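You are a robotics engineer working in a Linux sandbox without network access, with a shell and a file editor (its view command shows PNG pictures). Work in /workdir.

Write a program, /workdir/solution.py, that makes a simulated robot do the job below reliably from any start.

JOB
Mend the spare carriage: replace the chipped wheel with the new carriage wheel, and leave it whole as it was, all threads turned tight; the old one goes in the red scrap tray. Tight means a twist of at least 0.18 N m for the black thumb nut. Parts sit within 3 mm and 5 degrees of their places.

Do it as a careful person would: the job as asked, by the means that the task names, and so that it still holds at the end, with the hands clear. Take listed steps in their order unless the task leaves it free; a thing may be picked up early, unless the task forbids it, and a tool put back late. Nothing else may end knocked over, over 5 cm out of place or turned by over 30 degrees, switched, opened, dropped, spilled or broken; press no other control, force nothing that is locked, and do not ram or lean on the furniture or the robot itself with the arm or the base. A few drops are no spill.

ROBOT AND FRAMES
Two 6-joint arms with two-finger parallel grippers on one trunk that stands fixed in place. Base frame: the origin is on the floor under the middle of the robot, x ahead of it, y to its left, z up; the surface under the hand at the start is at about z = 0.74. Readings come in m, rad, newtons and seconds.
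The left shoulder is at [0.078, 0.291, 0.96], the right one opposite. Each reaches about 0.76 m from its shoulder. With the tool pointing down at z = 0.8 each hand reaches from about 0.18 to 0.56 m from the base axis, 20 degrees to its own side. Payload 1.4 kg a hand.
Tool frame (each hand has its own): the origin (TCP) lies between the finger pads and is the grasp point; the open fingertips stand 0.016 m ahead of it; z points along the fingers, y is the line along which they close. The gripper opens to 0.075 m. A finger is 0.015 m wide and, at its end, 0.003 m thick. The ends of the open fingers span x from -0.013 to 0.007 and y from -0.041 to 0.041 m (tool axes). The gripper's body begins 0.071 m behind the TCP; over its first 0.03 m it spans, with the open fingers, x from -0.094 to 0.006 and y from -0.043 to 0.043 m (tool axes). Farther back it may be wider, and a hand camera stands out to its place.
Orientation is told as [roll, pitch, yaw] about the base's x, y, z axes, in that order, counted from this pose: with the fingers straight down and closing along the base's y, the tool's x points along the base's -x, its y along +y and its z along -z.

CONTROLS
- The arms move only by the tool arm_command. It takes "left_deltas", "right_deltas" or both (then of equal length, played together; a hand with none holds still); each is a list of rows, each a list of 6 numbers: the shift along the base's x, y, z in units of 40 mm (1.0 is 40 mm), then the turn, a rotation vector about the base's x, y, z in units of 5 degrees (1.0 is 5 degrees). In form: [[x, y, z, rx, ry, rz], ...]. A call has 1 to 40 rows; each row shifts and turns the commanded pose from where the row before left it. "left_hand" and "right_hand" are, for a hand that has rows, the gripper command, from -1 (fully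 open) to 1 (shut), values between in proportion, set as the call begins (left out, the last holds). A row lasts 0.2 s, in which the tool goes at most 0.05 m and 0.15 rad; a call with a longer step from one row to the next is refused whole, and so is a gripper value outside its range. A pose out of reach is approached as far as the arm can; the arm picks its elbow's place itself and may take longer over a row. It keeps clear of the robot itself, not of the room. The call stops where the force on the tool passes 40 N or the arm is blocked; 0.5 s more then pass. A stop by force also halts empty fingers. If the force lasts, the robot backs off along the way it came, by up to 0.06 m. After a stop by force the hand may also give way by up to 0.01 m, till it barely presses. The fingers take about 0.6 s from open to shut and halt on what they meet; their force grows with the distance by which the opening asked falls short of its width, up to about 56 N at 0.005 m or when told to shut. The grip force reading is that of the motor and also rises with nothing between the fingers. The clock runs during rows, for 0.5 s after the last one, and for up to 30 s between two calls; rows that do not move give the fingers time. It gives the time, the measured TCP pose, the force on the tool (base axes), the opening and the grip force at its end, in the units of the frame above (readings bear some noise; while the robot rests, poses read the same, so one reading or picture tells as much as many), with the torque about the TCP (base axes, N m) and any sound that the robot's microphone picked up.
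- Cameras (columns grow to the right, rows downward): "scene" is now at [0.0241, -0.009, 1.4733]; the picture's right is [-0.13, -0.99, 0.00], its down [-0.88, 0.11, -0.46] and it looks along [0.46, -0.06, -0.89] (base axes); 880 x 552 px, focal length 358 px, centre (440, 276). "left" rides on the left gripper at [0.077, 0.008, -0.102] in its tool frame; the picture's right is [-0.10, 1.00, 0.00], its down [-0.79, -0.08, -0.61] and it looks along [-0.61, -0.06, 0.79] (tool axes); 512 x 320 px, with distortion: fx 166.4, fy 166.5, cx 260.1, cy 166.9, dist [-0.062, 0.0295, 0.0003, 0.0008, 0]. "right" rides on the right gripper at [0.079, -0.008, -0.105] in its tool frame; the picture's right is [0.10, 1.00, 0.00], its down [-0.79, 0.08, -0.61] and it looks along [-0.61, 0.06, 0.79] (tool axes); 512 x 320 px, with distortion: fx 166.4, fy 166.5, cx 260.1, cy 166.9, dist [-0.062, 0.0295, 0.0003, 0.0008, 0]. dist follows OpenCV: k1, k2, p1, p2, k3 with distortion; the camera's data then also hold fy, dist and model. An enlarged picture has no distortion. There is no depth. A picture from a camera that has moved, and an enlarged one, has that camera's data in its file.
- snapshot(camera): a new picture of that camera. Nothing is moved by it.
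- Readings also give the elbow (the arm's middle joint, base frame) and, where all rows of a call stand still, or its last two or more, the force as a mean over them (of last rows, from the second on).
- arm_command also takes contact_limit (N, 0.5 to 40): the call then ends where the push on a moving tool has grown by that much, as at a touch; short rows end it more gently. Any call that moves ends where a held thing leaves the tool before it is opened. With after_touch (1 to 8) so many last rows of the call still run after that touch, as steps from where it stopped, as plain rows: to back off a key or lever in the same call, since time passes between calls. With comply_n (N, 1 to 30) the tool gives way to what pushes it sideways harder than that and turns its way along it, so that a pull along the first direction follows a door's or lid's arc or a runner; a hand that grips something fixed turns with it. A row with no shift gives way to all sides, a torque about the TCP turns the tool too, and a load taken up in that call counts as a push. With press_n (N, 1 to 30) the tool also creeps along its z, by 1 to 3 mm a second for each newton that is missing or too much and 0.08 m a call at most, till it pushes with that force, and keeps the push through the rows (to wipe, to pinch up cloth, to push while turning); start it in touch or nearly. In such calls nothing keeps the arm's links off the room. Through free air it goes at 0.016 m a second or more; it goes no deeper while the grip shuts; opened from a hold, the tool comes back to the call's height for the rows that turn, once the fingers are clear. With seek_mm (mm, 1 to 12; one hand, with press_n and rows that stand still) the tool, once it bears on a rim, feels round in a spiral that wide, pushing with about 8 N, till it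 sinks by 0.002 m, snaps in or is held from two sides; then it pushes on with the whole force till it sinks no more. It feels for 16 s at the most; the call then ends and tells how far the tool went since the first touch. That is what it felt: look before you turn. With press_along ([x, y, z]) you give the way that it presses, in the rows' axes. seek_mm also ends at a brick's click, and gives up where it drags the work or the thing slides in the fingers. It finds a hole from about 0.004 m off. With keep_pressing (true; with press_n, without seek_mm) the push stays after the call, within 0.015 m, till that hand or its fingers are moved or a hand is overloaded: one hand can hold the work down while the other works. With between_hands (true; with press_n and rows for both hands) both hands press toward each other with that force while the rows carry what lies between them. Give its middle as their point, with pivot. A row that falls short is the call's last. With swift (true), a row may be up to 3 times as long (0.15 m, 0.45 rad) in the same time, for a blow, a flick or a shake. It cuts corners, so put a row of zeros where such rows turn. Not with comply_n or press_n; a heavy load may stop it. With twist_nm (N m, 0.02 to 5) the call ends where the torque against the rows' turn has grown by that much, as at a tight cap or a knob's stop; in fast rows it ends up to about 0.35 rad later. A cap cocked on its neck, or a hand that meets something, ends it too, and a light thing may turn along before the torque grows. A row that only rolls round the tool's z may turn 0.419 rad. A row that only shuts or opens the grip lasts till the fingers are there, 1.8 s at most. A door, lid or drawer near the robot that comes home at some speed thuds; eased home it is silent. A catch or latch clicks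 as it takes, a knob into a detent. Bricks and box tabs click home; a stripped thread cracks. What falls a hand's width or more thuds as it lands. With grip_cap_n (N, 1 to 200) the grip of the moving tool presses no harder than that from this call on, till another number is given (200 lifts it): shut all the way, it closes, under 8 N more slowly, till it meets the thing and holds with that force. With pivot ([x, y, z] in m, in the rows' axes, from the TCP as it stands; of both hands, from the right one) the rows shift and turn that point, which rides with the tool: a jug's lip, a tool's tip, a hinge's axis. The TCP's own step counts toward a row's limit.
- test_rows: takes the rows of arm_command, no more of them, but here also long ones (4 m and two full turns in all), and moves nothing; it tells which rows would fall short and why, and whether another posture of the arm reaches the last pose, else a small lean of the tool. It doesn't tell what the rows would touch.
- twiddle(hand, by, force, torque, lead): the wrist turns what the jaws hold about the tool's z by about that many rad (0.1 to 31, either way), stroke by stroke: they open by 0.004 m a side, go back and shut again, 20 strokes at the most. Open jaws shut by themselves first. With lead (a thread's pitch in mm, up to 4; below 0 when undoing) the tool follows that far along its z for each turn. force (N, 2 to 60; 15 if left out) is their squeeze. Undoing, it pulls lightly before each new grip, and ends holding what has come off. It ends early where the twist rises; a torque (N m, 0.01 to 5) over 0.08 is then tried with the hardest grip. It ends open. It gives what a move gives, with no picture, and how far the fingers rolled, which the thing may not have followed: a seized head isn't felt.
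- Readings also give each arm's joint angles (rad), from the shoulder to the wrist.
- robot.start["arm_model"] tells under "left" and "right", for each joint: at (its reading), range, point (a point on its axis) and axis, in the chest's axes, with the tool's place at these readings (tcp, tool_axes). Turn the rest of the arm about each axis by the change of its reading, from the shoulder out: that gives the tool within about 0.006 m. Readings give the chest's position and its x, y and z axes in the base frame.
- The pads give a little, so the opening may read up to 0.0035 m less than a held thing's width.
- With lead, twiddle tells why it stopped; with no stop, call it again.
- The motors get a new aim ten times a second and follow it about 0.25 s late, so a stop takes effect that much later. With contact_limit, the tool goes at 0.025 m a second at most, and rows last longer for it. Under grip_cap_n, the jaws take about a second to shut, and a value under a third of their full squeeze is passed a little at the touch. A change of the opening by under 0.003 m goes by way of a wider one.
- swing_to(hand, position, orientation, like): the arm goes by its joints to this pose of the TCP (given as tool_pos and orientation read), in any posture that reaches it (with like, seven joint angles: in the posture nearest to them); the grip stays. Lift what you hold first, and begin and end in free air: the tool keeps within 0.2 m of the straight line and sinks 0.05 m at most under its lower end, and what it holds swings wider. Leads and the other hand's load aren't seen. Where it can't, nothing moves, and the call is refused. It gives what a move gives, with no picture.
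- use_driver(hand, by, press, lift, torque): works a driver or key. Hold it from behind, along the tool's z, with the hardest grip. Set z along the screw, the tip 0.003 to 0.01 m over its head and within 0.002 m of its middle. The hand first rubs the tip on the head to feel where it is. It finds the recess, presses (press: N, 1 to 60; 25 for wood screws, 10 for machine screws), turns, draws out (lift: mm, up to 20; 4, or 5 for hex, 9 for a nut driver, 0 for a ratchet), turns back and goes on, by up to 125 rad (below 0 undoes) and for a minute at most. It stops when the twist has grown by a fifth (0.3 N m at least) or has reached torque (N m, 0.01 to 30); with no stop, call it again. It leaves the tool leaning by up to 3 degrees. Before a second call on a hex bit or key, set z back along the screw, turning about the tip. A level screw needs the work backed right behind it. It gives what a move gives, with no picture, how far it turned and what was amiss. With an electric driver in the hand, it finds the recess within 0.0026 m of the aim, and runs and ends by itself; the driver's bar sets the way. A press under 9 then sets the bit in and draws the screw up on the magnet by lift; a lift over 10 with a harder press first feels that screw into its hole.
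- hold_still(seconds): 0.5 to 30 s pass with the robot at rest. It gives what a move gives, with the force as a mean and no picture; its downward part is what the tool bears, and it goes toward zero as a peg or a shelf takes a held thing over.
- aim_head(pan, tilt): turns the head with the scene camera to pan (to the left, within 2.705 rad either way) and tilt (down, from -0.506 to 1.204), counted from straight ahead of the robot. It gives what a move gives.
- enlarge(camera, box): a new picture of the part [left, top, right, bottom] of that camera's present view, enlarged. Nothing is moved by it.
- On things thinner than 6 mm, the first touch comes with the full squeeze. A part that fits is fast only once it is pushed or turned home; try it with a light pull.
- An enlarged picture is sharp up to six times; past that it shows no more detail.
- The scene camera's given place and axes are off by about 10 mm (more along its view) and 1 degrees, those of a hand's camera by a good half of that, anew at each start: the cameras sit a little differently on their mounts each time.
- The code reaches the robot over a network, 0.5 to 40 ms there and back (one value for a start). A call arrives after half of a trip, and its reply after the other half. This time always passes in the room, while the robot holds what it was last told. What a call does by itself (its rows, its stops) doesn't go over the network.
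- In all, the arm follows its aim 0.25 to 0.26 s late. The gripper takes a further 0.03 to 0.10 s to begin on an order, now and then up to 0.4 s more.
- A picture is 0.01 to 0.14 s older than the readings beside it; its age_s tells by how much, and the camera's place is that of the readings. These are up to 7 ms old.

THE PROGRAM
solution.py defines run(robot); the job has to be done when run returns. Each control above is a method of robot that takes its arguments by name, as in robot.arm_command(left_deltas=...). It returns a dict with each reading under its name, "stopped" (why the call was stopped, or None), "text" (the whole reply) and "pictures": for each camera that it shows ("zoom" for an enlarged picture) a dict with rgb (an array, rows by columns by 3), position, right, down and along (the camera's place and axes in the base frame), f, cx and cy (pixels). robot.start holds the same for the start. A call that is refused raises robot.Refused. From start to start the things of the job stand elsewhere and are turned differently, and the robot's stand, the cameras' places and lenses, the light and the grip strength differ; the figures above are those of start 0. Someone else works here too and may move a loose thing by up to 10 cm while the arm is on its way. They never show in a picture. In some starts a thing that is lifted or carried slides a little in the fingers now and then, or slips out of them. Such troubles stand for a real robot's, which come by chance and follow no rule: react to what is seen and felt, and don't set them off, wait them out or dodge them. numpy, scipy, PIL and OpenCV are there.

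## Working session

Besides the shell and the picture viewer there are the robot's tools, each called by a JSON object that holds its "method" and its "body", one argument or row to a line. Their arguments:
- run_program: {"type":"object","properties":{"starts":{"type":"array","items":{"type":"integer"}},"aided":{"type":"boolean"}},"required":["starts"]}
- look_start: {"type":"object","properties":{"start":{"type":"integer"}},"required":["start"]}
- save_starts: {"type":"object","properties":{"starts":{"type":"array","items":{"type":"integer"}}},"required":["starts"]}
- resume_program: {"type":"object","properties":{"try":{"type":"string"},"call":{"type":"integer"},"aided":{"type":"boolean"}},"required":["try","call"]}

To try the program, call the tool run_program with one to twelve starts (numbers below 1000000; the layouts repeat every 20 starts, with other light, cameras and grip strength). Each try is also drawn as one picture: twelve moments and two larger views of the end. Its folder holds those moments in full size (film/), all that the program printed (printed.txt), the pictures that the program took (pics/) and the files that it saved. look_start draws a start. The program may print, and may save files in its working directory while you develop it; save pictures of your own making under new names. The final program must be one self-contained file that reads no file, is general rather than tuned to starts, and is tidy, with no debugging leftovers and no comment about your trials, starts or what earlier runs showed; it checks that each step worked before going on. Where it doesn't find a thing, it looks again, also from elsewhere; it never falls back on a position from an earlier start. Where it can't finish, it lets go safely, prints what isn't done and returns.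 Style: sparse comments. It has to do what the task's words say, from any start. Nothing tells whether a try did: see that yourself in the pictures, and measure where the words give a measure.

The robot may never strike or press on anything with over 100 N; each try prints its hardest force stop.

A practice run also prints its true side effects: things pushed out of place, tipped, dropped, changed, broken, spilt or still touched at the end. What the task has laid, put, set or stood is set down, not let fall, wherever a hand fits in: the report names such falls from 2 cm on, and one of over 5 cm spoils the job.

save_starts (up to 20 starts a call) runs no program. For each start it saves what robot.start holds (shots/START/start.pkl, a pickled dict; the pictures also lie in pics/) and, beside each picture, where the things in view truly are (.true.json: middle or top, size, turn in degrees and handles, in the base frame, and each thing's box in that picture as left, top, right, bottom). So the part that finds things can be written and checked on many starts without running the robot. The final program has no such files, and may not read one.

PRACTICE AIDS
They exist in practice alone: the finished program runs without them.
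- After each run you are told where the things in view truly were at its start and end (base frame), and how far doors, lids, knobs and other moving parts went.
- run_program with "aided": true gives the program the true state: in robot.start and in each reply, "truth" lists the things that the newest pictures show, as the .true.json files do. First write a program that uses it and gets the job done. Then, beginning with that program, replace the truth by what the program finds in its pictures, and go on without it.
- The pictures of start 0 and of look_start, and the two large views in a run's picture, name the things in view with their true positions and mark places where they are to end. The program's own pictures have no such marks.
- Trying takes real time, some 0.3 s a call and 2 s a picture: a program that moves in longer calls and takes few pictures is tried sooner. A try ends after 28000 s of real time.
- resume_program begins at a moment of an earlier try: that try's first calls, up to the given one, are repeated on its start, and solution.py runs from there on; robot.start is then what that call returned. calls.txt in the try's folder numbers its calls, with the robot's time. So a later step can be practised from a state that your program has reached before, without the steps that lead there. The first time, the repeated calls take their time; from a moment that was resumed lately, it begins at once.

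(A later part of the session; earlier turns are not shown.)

{"method": "run_program", "body": {
  "starts": [5,0,18,6,9,12,13,14,16,17,19,11],
  "aided": true
}}

```text
start 5: the program ran to its end; ended at 1042 s after 469 calls; force stops 0; side effects: none; picture: runs/013_start5/film.png
truly, at the start (base frame, m): carriage wheel middle [0.514, 0.128, 0.747], turned -93.0 degrees; carriage wheel middle [0.461, -0.045, 0.779], turned -45.0 degrees; carriage wheel middle [0.512, 0.006, 0.779], turned -45.0 degrees; carriage wheel middle [0.43, 0.088, 0.779], turned -45.0 degrees; carriage cover plate middle [0.445, 0.021, 0.802], turned -45.0 degrees; black thumb nut middle [0.41, 0.057, 0.81], turned -45.0 degrees; black thumb nut middle [0.481, -0.014, 0.81], turned -45.0 degrees; chipped wheel middle [0.379, 0.037, 0.779], turned -45.0 degrees; red scrap tray top [0.665, -0.065, 0.744], turned -31.0 degrees; letter y cutout middle [0.242, 0.359, 0.748], turned -51.0 degrees; letter o cutout middle [0.297, 0.413, 0.748], turned -50.0 degrees; leaflet middle [0.581, 0.318, 0.873], turned -36.0 degrees; letter a cutout middle [0.192, 0.409, 0.748], turned -35.0 degrees; letter c cutout middle [0.247, 0.463, 0.748], turned -57.0 degrees; letter m cutout middle [0.351, 0.467, 0.748], turned -41.0 degrees; red scrap tray middle [0.665, -0.065, 0.755], turned -31.0 degrees
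truly, at the end (base frame, m): carriage wheel middle [0.379, 0.037, 0.779], turned -84.0 degrees; carriage wheel middle [0.461, -0.045, 0.779], turned -45.0 degrees; carriage wheel middle [0.512, 0.006, 0.779], turned -45.0 degrees; carriage wheel middle [0.43, 0.088, 0.779], turned -45.0 degrees; carriage cover plate middle [0.445, 0.021, 0.802], turned -45.0 degrees; brass collar middle [0.409, 0.056, 0.797], turned -44.0 degrees; brass collar middle [0.481, -0.014, 0.797], turned -44.0 degrees; black thumb nut middle [0.41, 0.057, 0.81], turned -51.0 degrees; black thumb nut middle [0.481, -0.014, 0.81], turned -119.0 degrees; chipped wheel middle [0.666, -0.065, 0.751], turned -86.0 degrees; red scrap tray top [0.665, -0.065, 0.744], turned -31.0 degrees; letter a cutout middle [0.192, 0.409, 0.748], turned -35.0 degrees; letter c cutout middle [0.247, 0.463, 0.748], turned -57.0 degrees; short frame strip middle [0.204, 0.511, 0.746], turned 45.0 degrees; letter y cutout middle [0.242, 0.359, 0.748], turned -51.0 degrees; letter o cutout middle [0.297, 0.413, 0.748], turned -50.0 degrees

start 0: the program ran to its end; ended at 1066 s after 488 calls; force stops 1, the hardest at 40 N; side effects: none; picture: runs/013_start0/film.png
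truly, at the start (base frame, m): carriage wheel middle [0.267, 0.101, 0.747], turned 104.0 degrees; carriage wheel middle [0.426, -0.01, 0.779], turned -45.0 degrees; carriage wheel middle [0.477, 0.041, 0.779], turned -45.0 degrees; carriage wheel middle [0.395, 0.123, 0.779], turned -45.0 degrees; carriage cover plate middle [0.41, 0.057, 0.802], turned -45.0 degrees; black thumb nut middle [0.375, 0.092, 0.81], turned -45.0 degrees; black thumb nut middle [0.445, 0.021, 0.81], turned -45.0 degrees; chipped wheel middle [0.344, 0.072, 0.779], turned -45.0 degrees; red scrap tray top [0.578, -0.086, 0.744], turned -35.0 degrees; letter y cutout middle [0.207, 0.394, 0.748], turned -51.0 degrees; red scrap tray middle [0.578, -0.086, 0.755], turned -35.0 degrees; letter o cutout middle [0.262, 0.448, 0.748], turned -50.0 degrees; letter a cutout middle [0.157, 0.444, 0.748], turned -35.0 degrees; letter m cutout middle [0.316, 0.503, 0.748], turned -41.0 degrees; leaflet middle [0.629, 0.36, 0.873], turned -33.0 degrees; letter c cutout middle [0.211, 0.499, 0.748], turned -57.0 degrees
truly, at the end (base frame, m): carriage wheel middle [0.344, 0.073, 0.779], turned 150.0 degrees; carriage wheel middle [0.426, -0.01, 0.779], turned -45.0 degrees; carriage wheel middle [0.477, 0.041, 0.779], turned -45.0 degrees; carriage wheel middle [0.395, 0.123, 0.779], turned -45.0 degrees; carriage cover plate middle [0.41, 0.056, 0.802], turned -45.0 degrees; brass collar middle [0.374, 0.091, 0.797], turned -31.0 degrees; brass collar middle [0.445, 0.021, 0.797], turned -42.0 degrees; black thumb nut middle [0.375, 0.092, 0.81], turned -63.0 degrees; black thumb nut middle [0.445, 0.021, 0.81], turned -76.0 degrees; chipped wheel middle [0.577, -0.085, 0.751], turned -29.0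 degrees; red scrap tray top [0.578, -0.086, 0.744], turned -35.0 degrees; letter a cutout middle [0.157, 0.444, 0.748], turned -35.0 degrees; letter c cutout middle [0.211, 0.499, 0.748], turned -57.0 degrees; letter y cutout middle [0.207, 0.394, 0.748], turned -51.0 degrees; letter o cutout middle [0.262, 0.448, 0.748], turned -50.0 degrees; short frame strip middle [0.168, 0.546, 0.746], turned 45.0 degrees
collar: stopped in row 26 (left hand): the force on the tool passed its limit at 40 N (the readings are from after the stop); the commanded pose is now the measured one
thumb nut: the thumb nut has moved

start 18: the program ran to its end; ended at 391 s after 168 calls; force stops 0; side effects: none; picture: runs/013_start18/film.png
truly, at the start (base frame, m): carriage wheel middle [0.278, 0.152, 0.747], turned -2.0 degrees; carriage wheel middle [0.461, 0.026, 0.779], turned -45.0 degrees; carriage wheel middle [0.43, 0.158, 0.779], turned -45.0 degrees; carriage cover plate middle [0.445, 0.092, 0.802], turned -45.0 degrees; black thumb nut middle [0.41, 0.127, 0.81], turned -45.0 degrees; black thumb nut middle [0.481, 0.057, 0.81], turned -45.0 degrees; chipped wheel middle [0.379, 0.108, 0.779], turned -45.0 degrees; red scrap tray top [0.711, 0.029, 0.744], turned -44.0 degrees; letter y cutout middle [0.242, 0.429, 0.748], turned -51.0 degrees; letter o cutout middle [0.297, 0.484, 0.748], turned -50.0 degrees; letter a cutout middle [0.192, 0.479, 0.748], turned -35.0 degrees; letter m cutout middle [0.351, 0.538, 0.748], turned -41.0 degrees; letter c cutout middle [0.247, 0.534, 0.748], turned -57.0 degrees; leaflet middle [0.68, 0.414, 0.873], turned -33.0 degrees
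truly, at the end (base frame, m): carriage wheel middle [0.278, 0.152, 0.747], turned -2.0 degrees; carriage wheel middle [0.461, 0.026, 0.779], turned -45.0 degrees; carriage wheel middle [0.512, 0.076, 0.779], turned -45.0 degrees; carriage wheel middle [0.43, 0.158, 0.779], turned -45.0 degrees; carriage cover plate middle [0.445, 0.093, 0.802], turned -45.0 degrees; brass collar middle [0.37, 0.357, 0.744], turned -7.0 degrees; brass collar middle [0.411, 0.397, 0.744], turned -1.0 degrees; black thumb nut middle [0.383, 0.246, 0.748], turned -37.0 degrees; black thumb nut middle [0.355, 0.296, 0.748], turned -18.0 degrees; chipped wheel middle [0.379, 0.108, 0.779], turned -45.0 degrees; red scrap tray top [0.711, 0.029, 0.744], turned -44.0 degrees; letter a cutout middle [0.192, 0.479, 0.748], turned -35.0 degrees; letter y cutout middle [0.242, 0.429, 0.748], turned -51.0 degrees; letter c cutout middle [0.247, 0.534, 0.748], turned -57.0 degrees; letter o cutout middle [0.297, 0.484, 0.748], turned -50.0 degrees; short frame strip middle [0.204, 0.581, 0.746], turned 45.0 degrees
Stopped: the collar was not found. Not done: take a collar off; take a cover plate off; put the chipped wheel in the tray; fit a new wheel; fit a cover plate; fit a collar; fit a collar; screw a thumb nut tight; screw a thumb nut tight.

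start 6: the program ran to its end; ended at 589 s after 283 calls; force stops 0; side effects: none; picture: runs/013_start6/film.png
truly, at the start (base frame, m): carriage wheel middle [0.4, 0.453, 0.747], turned 11.0 degrees; carriage wheel middle [0.496, 0.061, 0.779], turned -45.0 degrees; carriage wheel middle [0.547, 0.112, 0.779], turned -45.0 degrees; carriage wheel middle [0.465, 0.194, 0.779], turned -45.0 degrees; carriage cover plate middle [0.481, 0.127, 0.802], turned -45.0 degrees; black thumb nut middle [0.445, 0.163, 0.81], turned -45.0 degrees; black thumb nut middle [0.516, 0.092, 0.81], turned -45.0 degrees; chipped wheel middle [0.414, 0.143, 0.779], turned -45.0 degrees; red scrap tray top [0.724, 0.088, 0.744], turned -64.0 degrees; letter y cutout middle [0.278, 0.465, 0.748], turned -51.0 degrees; letter o cutout middle [0.332, 0.519, 0.748], turned -50.0 degrees; letter a cutout middle [0.228, 0.515, 0.748], turned -35.0 degrees; letter c cutout middle [0.282, 0.569, 0.748], turned -57.0 degrees; letter m cutout middle [0.387, 0.574, 0.748], turned -41.0 degrees
truly, at the end (base frame, m): carriage wheel middle [0.4, 0.453, 0.747], turned 11.0 degrees; carriage wheel middle [0.496, 0.061, 0.779], turned -45.0 degrees; carriage wheel middle [0.547, 0.112, 0.779], turned -45.0 degrees; carriage wheel middle [0.465, 0.194, 0.779], turned -45.0 degrees; carriage cover plate middle [0.358, 0.31, 0.755], turned -45.0 degrees; brass collar middle [0.461, 0.398, 0.744], turned -12.0 degrees; brass collar middle [0.359, 0.058, 0.744], turned -58.0 degrees; black thumb nut middle [0.464, 0.343, 0.748], turned -39.0 degrees; black thumb nut middle [0.505, 0.292, 0.748], turned -64.0 degrees; chipped wheel middle [0.323, 0.207, 0.747], turned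 -65.0 degrees; red scrap tray top [0.724, 0.088, 0.744], turned -64.0 degrees; letter a cutout middle [0.228, 0.515, 0.748], turned -35.0 degrees; letter y cutout middle [0.278, 0.465, 0.748], turned -51.0 degrees; letter c cutout middle [0.282, 0.569, 0.748], turned -57.0 degrees; letter o cutout middle [0.332, 0.519, 0.748], turned -50.0 degrees; short frame strip middle [0.239, 0.617, 0.746], turned 45.0 degrees
chipped wheel: the tray has moved
chipped wheel: stopped in row 14 (left hand): the arm was blocked; the commanded pose is now the measured one
chipped wheel: stopped in row 15 (left hand): the arm was blocked; the commanded pose is now the measured one
chipped wheel: stopped in row 13 (left hand): the arm was blocked; the commanded pose is now the measured one
chipped wheel: the tray has moved
chipped wheel: stopped in row 15 (left hand): the arm was blocked; the commanded pose is now the measured one
Stopped: the chipped wheel did not get to its place. Not done: put the chipped wheel in the tray; fit a new wheel; fit a cover plate; fit a collar; fit a collar; screw a thumb nut tight; screw a thumb nut tight.

start 9: the program ran to its end; ended at 1089 s after 504 calls; force stops 0; side effects: none; picture: runs/013_start9/film.png
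truly, at the start (base frame, m): carriage wheel middle [0.343, -0.082, 0.747], turned 44.0 degrees; carriage wheel middle [0.461, -0.045, 0.779], turned -45.0 degrees; carriage wheel middle [0.512, 0.006, 0.779], turned -45.0 degrees; carriage wheel middle [0.43, 0.088, 0.779], turned -45.0 degrees; carriage cover plate middle [0.445, 0.021, 0.802], turned -45.0 degrees; black thumb nut middle [0.41, 0.057, 0.81], turned -45.0 degrees; black thumb nut middle [0.481, -0.014, 0.81], turned -45.0 degrees; chipped wheel middle [0.379, 0.037, 0.779], turned -45.0 degrees; red scrap tray top [0.585, 0.078, 0.744], turned 41.0 degrees; letter y cutout middle [0.243, 0.359, 0.748], turned -51.0 degrees; letter o cutout middle [0.297, 0.413, 0.748], turned -50.0 degrees; letter a cutout middle [0.192, 0.409, 0.748], turned -35.0 degrees; leaflet middle [0.604, 0.328, 0.873], turned -50.0 degrees; letter c cutout middle [0.247, 0.463, 0.748], turned -57.0 degrees; red scrap tray middle [0.585, 0.078, 0.755], turned 41.0 degrees; letter m cutout middle [0.351, 0.467, 0.748], turned -41.0 degrees
truly, at the end (base frame, m): carriage wheel middle [0.379, 0.037, 0.779], turned 100.0 degrees; carriage wheel middle [0.461, -0.045, 0.779], turned -45.0 degrees; carriage wheel middle [0.512, 0.006, 0.779], turned -45.0 degrees; carriage wheel middle [0.43, 0.088, 0.779], turned -45.0 degrees; carriage cover plate middle [0.445, 0.021, 0.802], turned -45.0 degrees; brass collar middle [0.409, 0.056, 0.797], turned -44.0 degrees; brass collar middle [0.482, -0.015, 0.797], turned -43.0 degrees; black thumb nut middle [0.41, 0.057, 0.81], turned -57.0 degrees; black thumb nut middle [0.481, -0.014, 0.81], turned -69.0 degrees; chipped wheel middle [0.586, 0.079, 0.751], turned -67.0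 degrees; red scrap tray top [0.585, 0.078, 0.744], turned 41.0 degrees; letter c cutout middle [0.247, 0.463, 0.748], turned -57.0 degrees; letter a cutout middle [0.192, 0.409, 0.748], turned -35.0 degrees; short frame strip middle [0.204, 0.511, 0.746], turned 45.0 degrees; letter o cutout middle [0.297, 0.413, 0.748], turned -50.0 degrees; letter y cutout middle [0.243, 0.359, 0.748], turned -51.0 degrees
collar: the collar does not go on

start 12: the program ran to its end; ended at 1179 s after 547 calls; force stops 0; side effects: none; picture: runs/013_start12/film.png
truly, at the start (base frame, m): carriage wheel middle [0.543, 0.288, 0.747], turned 133.0 degrees; carriage wheel middle [0.496, 0.061, 0.779], turned -45.0 degrees; carriage wheel middle [0.465, 0.194, 0.779], turned -45.0 degrees; carriage cover plate middle [0.481, 0.127, 0.802], turned -45.0 degrees; black thumb nut middle [0.445, 0.163, 0.81], turned -45.0 degrees; black thumb nut middle [0.516, 0.092, 0.81], turned -45.0 degrees; chipped wheel middle [0.414, 0.143, 0.779], turned -45.0 degrees; red scrap tray top [0.717, 0.083, 0.744], turned -53.0 degrees; letter y cutout middle [0.278, 0.465, 0.748], turned -51.0 degrees; letter o cutout middle [0.332, 0.519, 0.748], turned -50.0 degrees; letter a cutout middle [0.228, 0.515, 0.748], turned -35.0 degrees; letter c cutout middle [0.282, 0.569, 0.748], turned -57.0 degrees; letter m cutout middle [0.387, 0.574, 0.748], turned -41.0 degrees
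truly, at the end (base frame, m): carriage wheel middle [0.415, 0.143, 0.779], turned 138.0 degrees; carriage wheel middle [0.496, 0.061, 0.779], turned -45.0 degrees; carriage wheel middle [0.547, 0.112, 0.779], turned -45.0 degrees; carriage wheel middle [0.465, 0.194, 0.779], turned -45.0 degrees; carriage cover plate middle [0.481, 0.127, 0.802], turned -45.0 degrees; brass collar middle [0.445, 0.164, 0.797], turned -48.0 degrees; brass collar middle [0.517, 0.091, 0.797], turned -45.0 degrees; black thumb nut middle [0.445, 0.163, 0.81], turned -57.0 degrees; black thumb nut middle [0.516, 0.092, 0.81], turned -43.0 degrees; chipped wheel middle [0.732, 0.079, 0.751], turned -153.0 degrees; red scrap tray top [0.716, 0.084, 0.744], turned -54.0 degrees; letter a cutout middle [0.228, 0.515, 0.748], turned -35.0 degrees; letter y cutout middle [0.278, 0.465, 0.748], turned -51.0 degrees; letter c cutout middle [0.282, 0.569, 0.748], turned -57.0 degrees; letter o cutout middle [0.332, 0.519, 0.748], turned -50.0 degrees; short frame strip middle [0.239, 0.617, 0.746], turned 45.0 degrees

start 13: the program ran to its end; ended at 1374 s after 672 calls; force stops 0; side effects: none; picture: runs/013_start13/film.png
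truly, at the start (base frame, m): carriage wheel middle [0.516, 0.215, 0.747], turned 85.0 degrees; carriage wheel middle [0.461, -0.045, 0.779], turned -45.0 degrees; carriage wheel middle [0.512, 0.006, 0.779], turned -45.0 degrees; carriage wheel middle [0.43, 0.088, 0.779], turned -45.0 degrees; carriage cover plate middle [0.445, 0.021, 0.802], turned -45.0 degrees; black thumb nut middle [0.41, 0.057, 0.81], turned -45.0 degrees; black thumb nut middle [0.481, -0.014, 0.81], turned -45.0 degrees; chipped wheel middle [0.379, 0.037, 0.779], turned -45.0 degrees; red scrap tray top [0.584, -0.149, 0.744], turned -52.0 degrees; letter y cutout middle [0.242, 0.359, 0.748], turned -51.0 degrees; red scrap tray middle [0.584, -0.149, 0.755], turned -52.0 degrees; letter o cutout middle [0.297, 0.413, 0.748], turned -50.0 degrees; letter a cutout middle [0.192, 0.409, 0.748], turned -35.0 degrees; letter c cutout middle [0.247, 0.463, 0.748], turned -57.0 degrees; letter m cutout middle [0.351, 0.467, 0.748], turned -41.0 degrees
truly, at the end (base frame, m): carriage wheel middle [0.379, 0.037, 0.779], turned 96.0 degrees; carriage wheel middle [0.461, -0.045, 0.779], turned 40.0 degrees; carriage wheel middle [0.512, 0.006, 0.779], turned -45.0 degrees; carriage wheel middle [0.43, 0.088, 0.779], turned -45.0 degrees; carriage cover plate middle [0.445, 0.021, 0.802], turned -44.0 degrees; brass collar middle [0.41, 0.056, 0.797], turned -36.0 degrees; brass collar middle [0.482, -0.014, 0.797], turned -34.0 degrees; black thumb nut middle [0.41, 0.057, 0.81], turned -55.0 degrees; black thumb nut middle [0.481, -0.014, 0.81], turned -71.0 degrees; chipped wheel middle [0.58, -0.137, 0.751], turned -153.0 degrees; red scrap tray top [0.558, -0.122, 0.744], turned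 -52.0 degrees; letter c cutout middle [0.247, 0.463, 0.748], turned -57.0 degrees; letter a cutout middle [0.192, 0.409, 0.748], turned -35.0 degrees; short frame strip middle [0.204, 0.511, 0.746], turned 45.0 degrees; letter o cutout middle [0.297, 0.413, 0.748], turned -50.0 degrees; letter y cutout middle [0.242, 0.359, 0.748], turned -51.0 degrees
chipped wheel: the hand does not get down into the tray
chipped wheel: the tray has moved
chipped wheel: the tray has moved
chipped wheel: stopped in row 26 (left hand): the arm was blocked; the commanded pose is now the measured one
chipped wheel: stopped in row 10 (left hand): the arm was blocked; the commanded pose is now the measured one

start 14: the program ran to its end; ended at 1198 s after 560 calls; force stops 0; side effects: none; picture: runs/013_start14/film.png
truly, at the start (base frame, m): carriage wheel middle [0.534, 0.115, 0.747], turned -163.0 degrees; carriage wheel middle [0.461, -0.045, 0.779], turned -45.0 degrees; carriage wheel middle [0.43, 0.088, 0.779], turned -45.0 degrees; carriage cover plate middle [0.445, 0.021, 0.802], turned -45.0 degrees; black thumb nut middle [0.41, 0.057, 0.81], turned -45.0 degrees; black thumb nut middle [0.481, -0.014, 0.81], turned -45.0 degrees; chipped wheel middle [0.379, 0.037, 0.779], turned -45.0 degrees; red scrap tray top [0.594, -0.13, 0.744], turned -62.0 degrees; letter y cutout middle [0.242, 0.359, 0.748], turned -51.0 degrees; letter o cutout middle [0.297, 0.413, 0.748], turned -50.0 degrees; red scrap tray middle [0.594, -0.13, 0.755], turned -62.0 degrees; letter a cutout middle [0.192, 0.409, 0.748], turned -35.0 degrees; letter m cutout middle [0.351, 0.467, 0.748], turned -41.0 degrees; letter c cutout middle [0.247, 0.463, 0.748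], turned -57.0 degrees
truly, at the end (base frame, m): carriage wheel middle [0.379, 0.037, 0.779], turned -140.0 degrees; carriage wheel middle [0.461, -0.045, 0.779], turned -45.0 degrees; carriage wheel middle [0.512, 0.006, 0.779], turned -45.0 degrees; carriage wheel middle [0.43, 0.088, 0.779], turned -45.0 degrees; carriage cover plate middle [0.445, 0.022, 0.802], turned -45.0 degrees; brass collar middle [0.409, 0.057, 0.797], turned -39.0 degrees; brass collar middle [0.48, -0.014, 0.797], turned -41.0 degrees; black thumb nut middle [0.41, 0.057, 0.81], turned -89.0 degrees; black thumb nut middle [0.481, -0.014, 0.81], turned -122.0 degrees; chipped wheel middle [0.618, -0.14, 0.751], turned 171.0 degrees; red scrap tray top [0.595, -0.129, 0.744], turned -62.0 degrees; letter c cutout middle [0.247, 0.463, 0.748], turned -57.0 degrees; short frame strip middle [0.204, 0.511, 0.746], turned 45.0 degrees; letter a cutout middle [0.192, 0.409, 0.748], turned -35.0 degrees; letter g cutout middle [0.301, 0.518, 0.748], turned -54.0 degrees; letter o cutout middle [0.297, 0.413, 0.748], turned -50.0 degrees
thumb nut: stopped in row 22 (left hand): the held thing left the tool; the commanded pose is now the measured one

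start 16: the program ran to its end; ended at 1162 s after 530 calls; force stops 0; side effects: none; picture: runs/013_start16/film.png
truly, at the start (base frame, m): carriage wheel middle [0.358, 0.354, 0.747], turned -137.0 degrees; carriage wheel middle [0.461, 0.026, 0.779], turned -45.0 degrees; carriage wheel middle [0.512, 0.076, 0.779], turned -45.0 degrees; carriage wheel middle [0.43, 0.158, 0.779], turned -45.0 degrees; carriage cover plate middle [0.445, 0.092, 0.802], turned -45.0 degrees; black thumb nut middle [0.41, 0.127, 0.81], turned -45.0 degrees; black thumb nut middle [0.481, 0.057, 0.81], turned -45.0 degrees; chipped wheel middle [0.379, 0.108, 0.779], turned -45.0 degrees; red scrap tray top [0.666, 0.028, 0.744], turned -77.0 degrees; letter y cutout middle [0.242, 0.429, 0.748], turned -51.0 degrees; letter o cutout middle [0.297, 0.484, 0.748], turned -50.0 degrees; letter a cutout middle [0.192, 0.479, 0.748], turned -35.0 degrees; letter c cutout middle [0.247, 0.534, 0.748], turned -57.0 degrees; letter m cutout middle [0.351, 0.538, 0.748], turned -41.0 degrees; letter g cutout middle [0.301, 0.588, 0.748], turned -54.0 degrees; short frame strip middle [0.204, 0.581, 0.746], turned 45.0 degrees
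truly, at the end (base frame, m): carriage wheel middle [0.379, 0.108, 0.779], turned -151.0 degrees; carriage wheel middle [0.461, 0.026, 0.779], turned -45.0 degrees; carriage wheel middle [0.512, 0.076, 0.779], turned -45.0 degrees; carriage wheel middle [0.43, 0.158, 0.779], turned -45.0 degrees; carriage cover plate middle [0.445, 0.092, 0.802], turned -45.0 degrees; brass collar middle [0.41, 0.127, 0.797], turned -44.0 degrees; brass collar middle [0.48, 0.056, 0.797], turned -45.0 degrees; black thumb nut middle [0.41, 0.127, 0.81], turned -60.0 degrees; black thumb nut middle [0.481, 0.057, 0.81], turned -62.0 degrees; chipped wheel middle [0.669, 0.027, 0.751], turned -81.0 degrees; red scrap tray top [0.666, 0.028, 0.744], turned -77.0 degrees; letter a cutout middle [0.192, 0.479, 0.748], turned -35.0 degrees; letter y cutout middle [0.242, 0.429, 0.748], turned -51.0 degrees; letter c cutout middle [0.247, 0.534, 0.748], turned -57.0 degrees; letter o cutout middle [0.297, 0.484, 0.748], turned -50.0 degrees; short frame strip middle [0.204, 0.581, 0.746], turned 45.0 degrees
thumb nut: the thumb nut does not go on

start 17: the program ran to its end; ended at 1066 s after 484 calls; force stops 0; side effects: none; picture: runs/013_start17/film.png
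truly, at the start (base frame, m): carriage wheel middle [0.387, 0.157, 0.747], turned 32.0 degrees; carriage wheel middle [0.496, -0.01, 0.779], turned -45.0 degrees; carriage wheel middle [0.547, 0.041, 0.779], turned -45.0 degrees; carriage wheel middle [0.465, 0.123, 0.779], turned -45.0 degrees; carriage cover plate middle [0.481, 0.057, 0.802], turned -45.0 degrees; black thumb nut middle [0.445, 0.092, 0.81], turned -45.0 degrees; black thumb nut middle [0.516, 0.021, 0.81], turned -45.0 degrees; chipped wheel middle [0.414, 0.072, 0.779], turned -45.0 degrees; red scrap tray top [0.701, -0.002, 0.744], turned -66.0 degrees; letter y cutout middle [0.278, 0.394, 0.748], turned -51.0 degrees; letter o cutout middle [0.332, 0.448, 0.748], turned -50.0 degrees; letter a cutout middle [0.228, 0.444, 0.748], turned -35.0 degrees; letter c cutout middle [0.282, 0.499, 0.748], turned -57.0 degrees; letter m cutout middle [0.387, 0.503, 0.748], turned -41.0 degrees
truly, at the end (base frame, m): carriage wheel middle [0.414, 0.073, 0.779], turned 50.0 degrees; carriage wheel middle [0.496, -0.01, 0.779], turned -45.0 degrees; carriage wheel middle [0.547, 0.041, 0.779], turned -45.0 degrees; carriage wheel middle [0.465, 0.123, 0.779], turned -45.0 degrees; carriage cover plate middle [0.48, 0.057, 0.802], turned -45.0 degrees; brass collar middle [0.445, 0.091, 0.797], turned -45.0 degrees; brass collar middle [0.517, 0.021, 0.797], turned -43.0 degrees; black thumb nut middle [0.445, 0.092, 0.81], turned -60.0 degrees; black thumb nut middle [0.516, 0.021, 0.81], turned -121.0 degrees; chipped wheel middle [0.706, 0.007, 0.751], turned -104.0 degrees; red scrap tray top [0.701, -0.002, 0.744], turned -66.0 degrees; letter a cutout middle [0.228, 0.444, 0.748], turned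 -35.0 degrees; letter c cutout middle [0.282, 0.499, 0.748], turned -57.0 degrees; letter y cutout middle [0.278, 0.394, 0.748], turned -51.0 degrees; short frame strip middle [0.239, 0.546, 0.746], turned 45.0 degrees; letter o cutout middle [0.332, 0.448, 0.748], turned -50.0 degrees

start 19: the program ran to its end; ended at 1107 s after 506 calls; force stops 0; side effects: none; picture: runs/013_start19/film.png
truly, at the start (base frame, m): carriage wheel middle [0.483, 0.242, 0.747], turned -6.0 degrees; carriage wheel middle [0.426, -0.01, 0.779], turned -45.0 degrees; carriage wheel middle [0.477, 0.041, 0.779], turned -45.0 degrees; carriage wheel middle [0.395, 0.123, 0.779], turned -45.0 degrees; carriage cover plate middle [0.41, 0.057, 0.802], turned -45.0 degrees; black thumb nut middle [0.375, 0.092, 0.81], turned -45.0 degrees; black thumb nut middle [0.445, 0.021, 0.81], turned -45.0 degrees; chipped wheel middle [0.344, 0.072, 0.779], turned -45.0 degrees; red scrap tray top [0.553, -0.092, 0.744], turned -37.0 degrees; letter y cutout middle [0.207, 0.394, 0.748], turned -51.0 degrees; letter o cutout middle [0.262, 0.448, 0.748], turned -50.0 degrees; letter m cutout middle [0.316, 0.503, 0.748], turned -41.0 degrees; letter a cutout middle [0.157, 0.444, 0.748], turned -35.0 degrees; red scrap tray middle [0.553, -0.092, 0.755], turned -37.0 degrees; leaflet middle [0.675, 0.351, 0.873], turned -50.0 degrees; letter c cutout middle [0.211, 0.499, 0.748], turned -57.0 degrees
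truly, at the end (base frame, m): carriage wheel middle [0.344, 0.072, 0.779], turned 4.0 degrees; carriage wheel middle [0.426, -0.01, 0.779], turned -45.0 degrees; carriage wheel middle [0.477, 0.041, 0.779], turned -45.0 degrees; carriage wheel middle [0.395, 0.123, 0.779], turned -45.0 degrees; carriage cover plate middle [0.41, 0.056, 0.802], turned -45.0 degrees; brass collar middle [0.375, 0.092, 0.797], turned -44.0 degrees; brass collar middle [0.446, 0.02, 0.797], turned -42.0 degrees; black thumb nut middle [0.375, 0.092, 0.81], turned -58.0 degrees; black thumb nut middle [0.445, 0.021, 0.81], turned -51.0 degrees; chipped wheel middle [0.544, -0.084, 0.751], turned -64.0 degrees; red scrap tray top [0.553, -0.092, 0.744], turned -37.0 degrees; letter c cutout middle [0.211, 0.499, 0.748], turned -57.0 degrees; letter o cutout middle [0.262, 0.448, 0.748], turned -50.0 degrees; letter y cutout middle [0.207, 0.394, 0.748], turned -51.0 degrees; short frame strip middle [0.168, 0.546, 0.746], turned 45.0 degrees; letter g cutout middle [0.266, 0.553, 0.748], turned -54.0 degrees

start 11: the program ran to its end; ended at 1165 s after 586 calls; force stops 0; side effects: none; picture: runs/013_start11/film.png
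truly, at the start (base frame, m): carriage wheel middle [0.501, 0.233, 0.747], turned -14.0 degrees; carriage wheel middle [0.461, -0.045, 0.779], turned -45.0 degrees; carriage wheel middle [0.512, 0.006, 0.779], turned -45.0 degrees; carriage wheel middle [0.43, 0.088, 0.779], turned -45.0 degrees; carriage cover plate middle [0.445, 0.021, 0.802], turned -45.0 degrees; black thumb nut middle [0.41, 0.057, 0.81], turned -45.0 degrees; black thumb nut middle [0.481, -0.014, 0.81], turned -45.0 degrees; chipped wheel middle [0.379, 0.037, 0.779], turned -45.0 degrees; red scrap tray top [0.588, -0.114, 0.744], turned -39.0 degrees; letter y cutout middle [0.243, 0.359, 0.748], turned -51.0 degrees; letter o cutout middle [0.297, 0.413, 0.748], turned -50.0 degrees; letter a cutout middle [0.192, 0.409, 0.748], turned -35.0 degrees; letter c cutout middle [0.247, 0.463, 0.748], turned -57.0 degrees; letter m cutout middle [0.351, 0.467, 0.748], turned -41.0 degrees; red scrap tray middle [0.588, -0.114, 0.755], turned -39.0 degrees; letter g cutout middle [0.301, 0.518, 0.748], turned -54.0 degrees
truly, at the end (base frame, m): carriage wheel middle [0.379, 0.037, 0.779], turned -5.0 degrees; carriage wheel middle [0.461, -0.045, 0.779], turned -45.0 degrees; carriage wheel middle [0.512, 0.006, 0.779], turned -45.0 degrees; carriage wheel middle [0.43, 0.088, 0.779], turned -45.0 degrees; carriage cover plate middle [0.445, 0.022, 0.802], turned -45.0 degrees; brass collar middle [0.409, 0.057, 0.797], turned -41.0 degrees; brass collar middle [0.481, -0.015, 0.797], turned -44.0 degrees; black thumb nut middle [0.41, 0.057, 0.81], turned -63.0 degrees; black thumb nut middle [0.481, -0.014, 0.81], turned -120.0 degrees; chipped wheel middle [0.601, -0.125, 0.751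], turned 172.0 degrees; red scrap tray top [0.588, -0.114, 0.744], turned -39.0 degrees; letter c cutout middle [0.247, 0.463, 0.748], turned -57.0 degrees; letter a cutout middle [0.192, 0.409, 0.748], turned -35.0 degrees; short frame strip middle [0.204, 0.511, 0.746], turned 45.0 degrees; letter o cutout middle [0.297, 0.413, 0.748], turned -50.0 degrees; letter y cutout middle [0.243, 0.359, 0.748], turned -51.0 degrees
thumb nut: the thumb nut has moved
thumb nut: the thumb nut has moved
thumb nut: the thumb nut has moved
thumb nut: the thumb nut has moved
thumb nut: the thumb nut has moved
thumb nut: the thumb nut has moved
thumb nut: the thumb nut has moved
cover plate: the cover plate has moved
```

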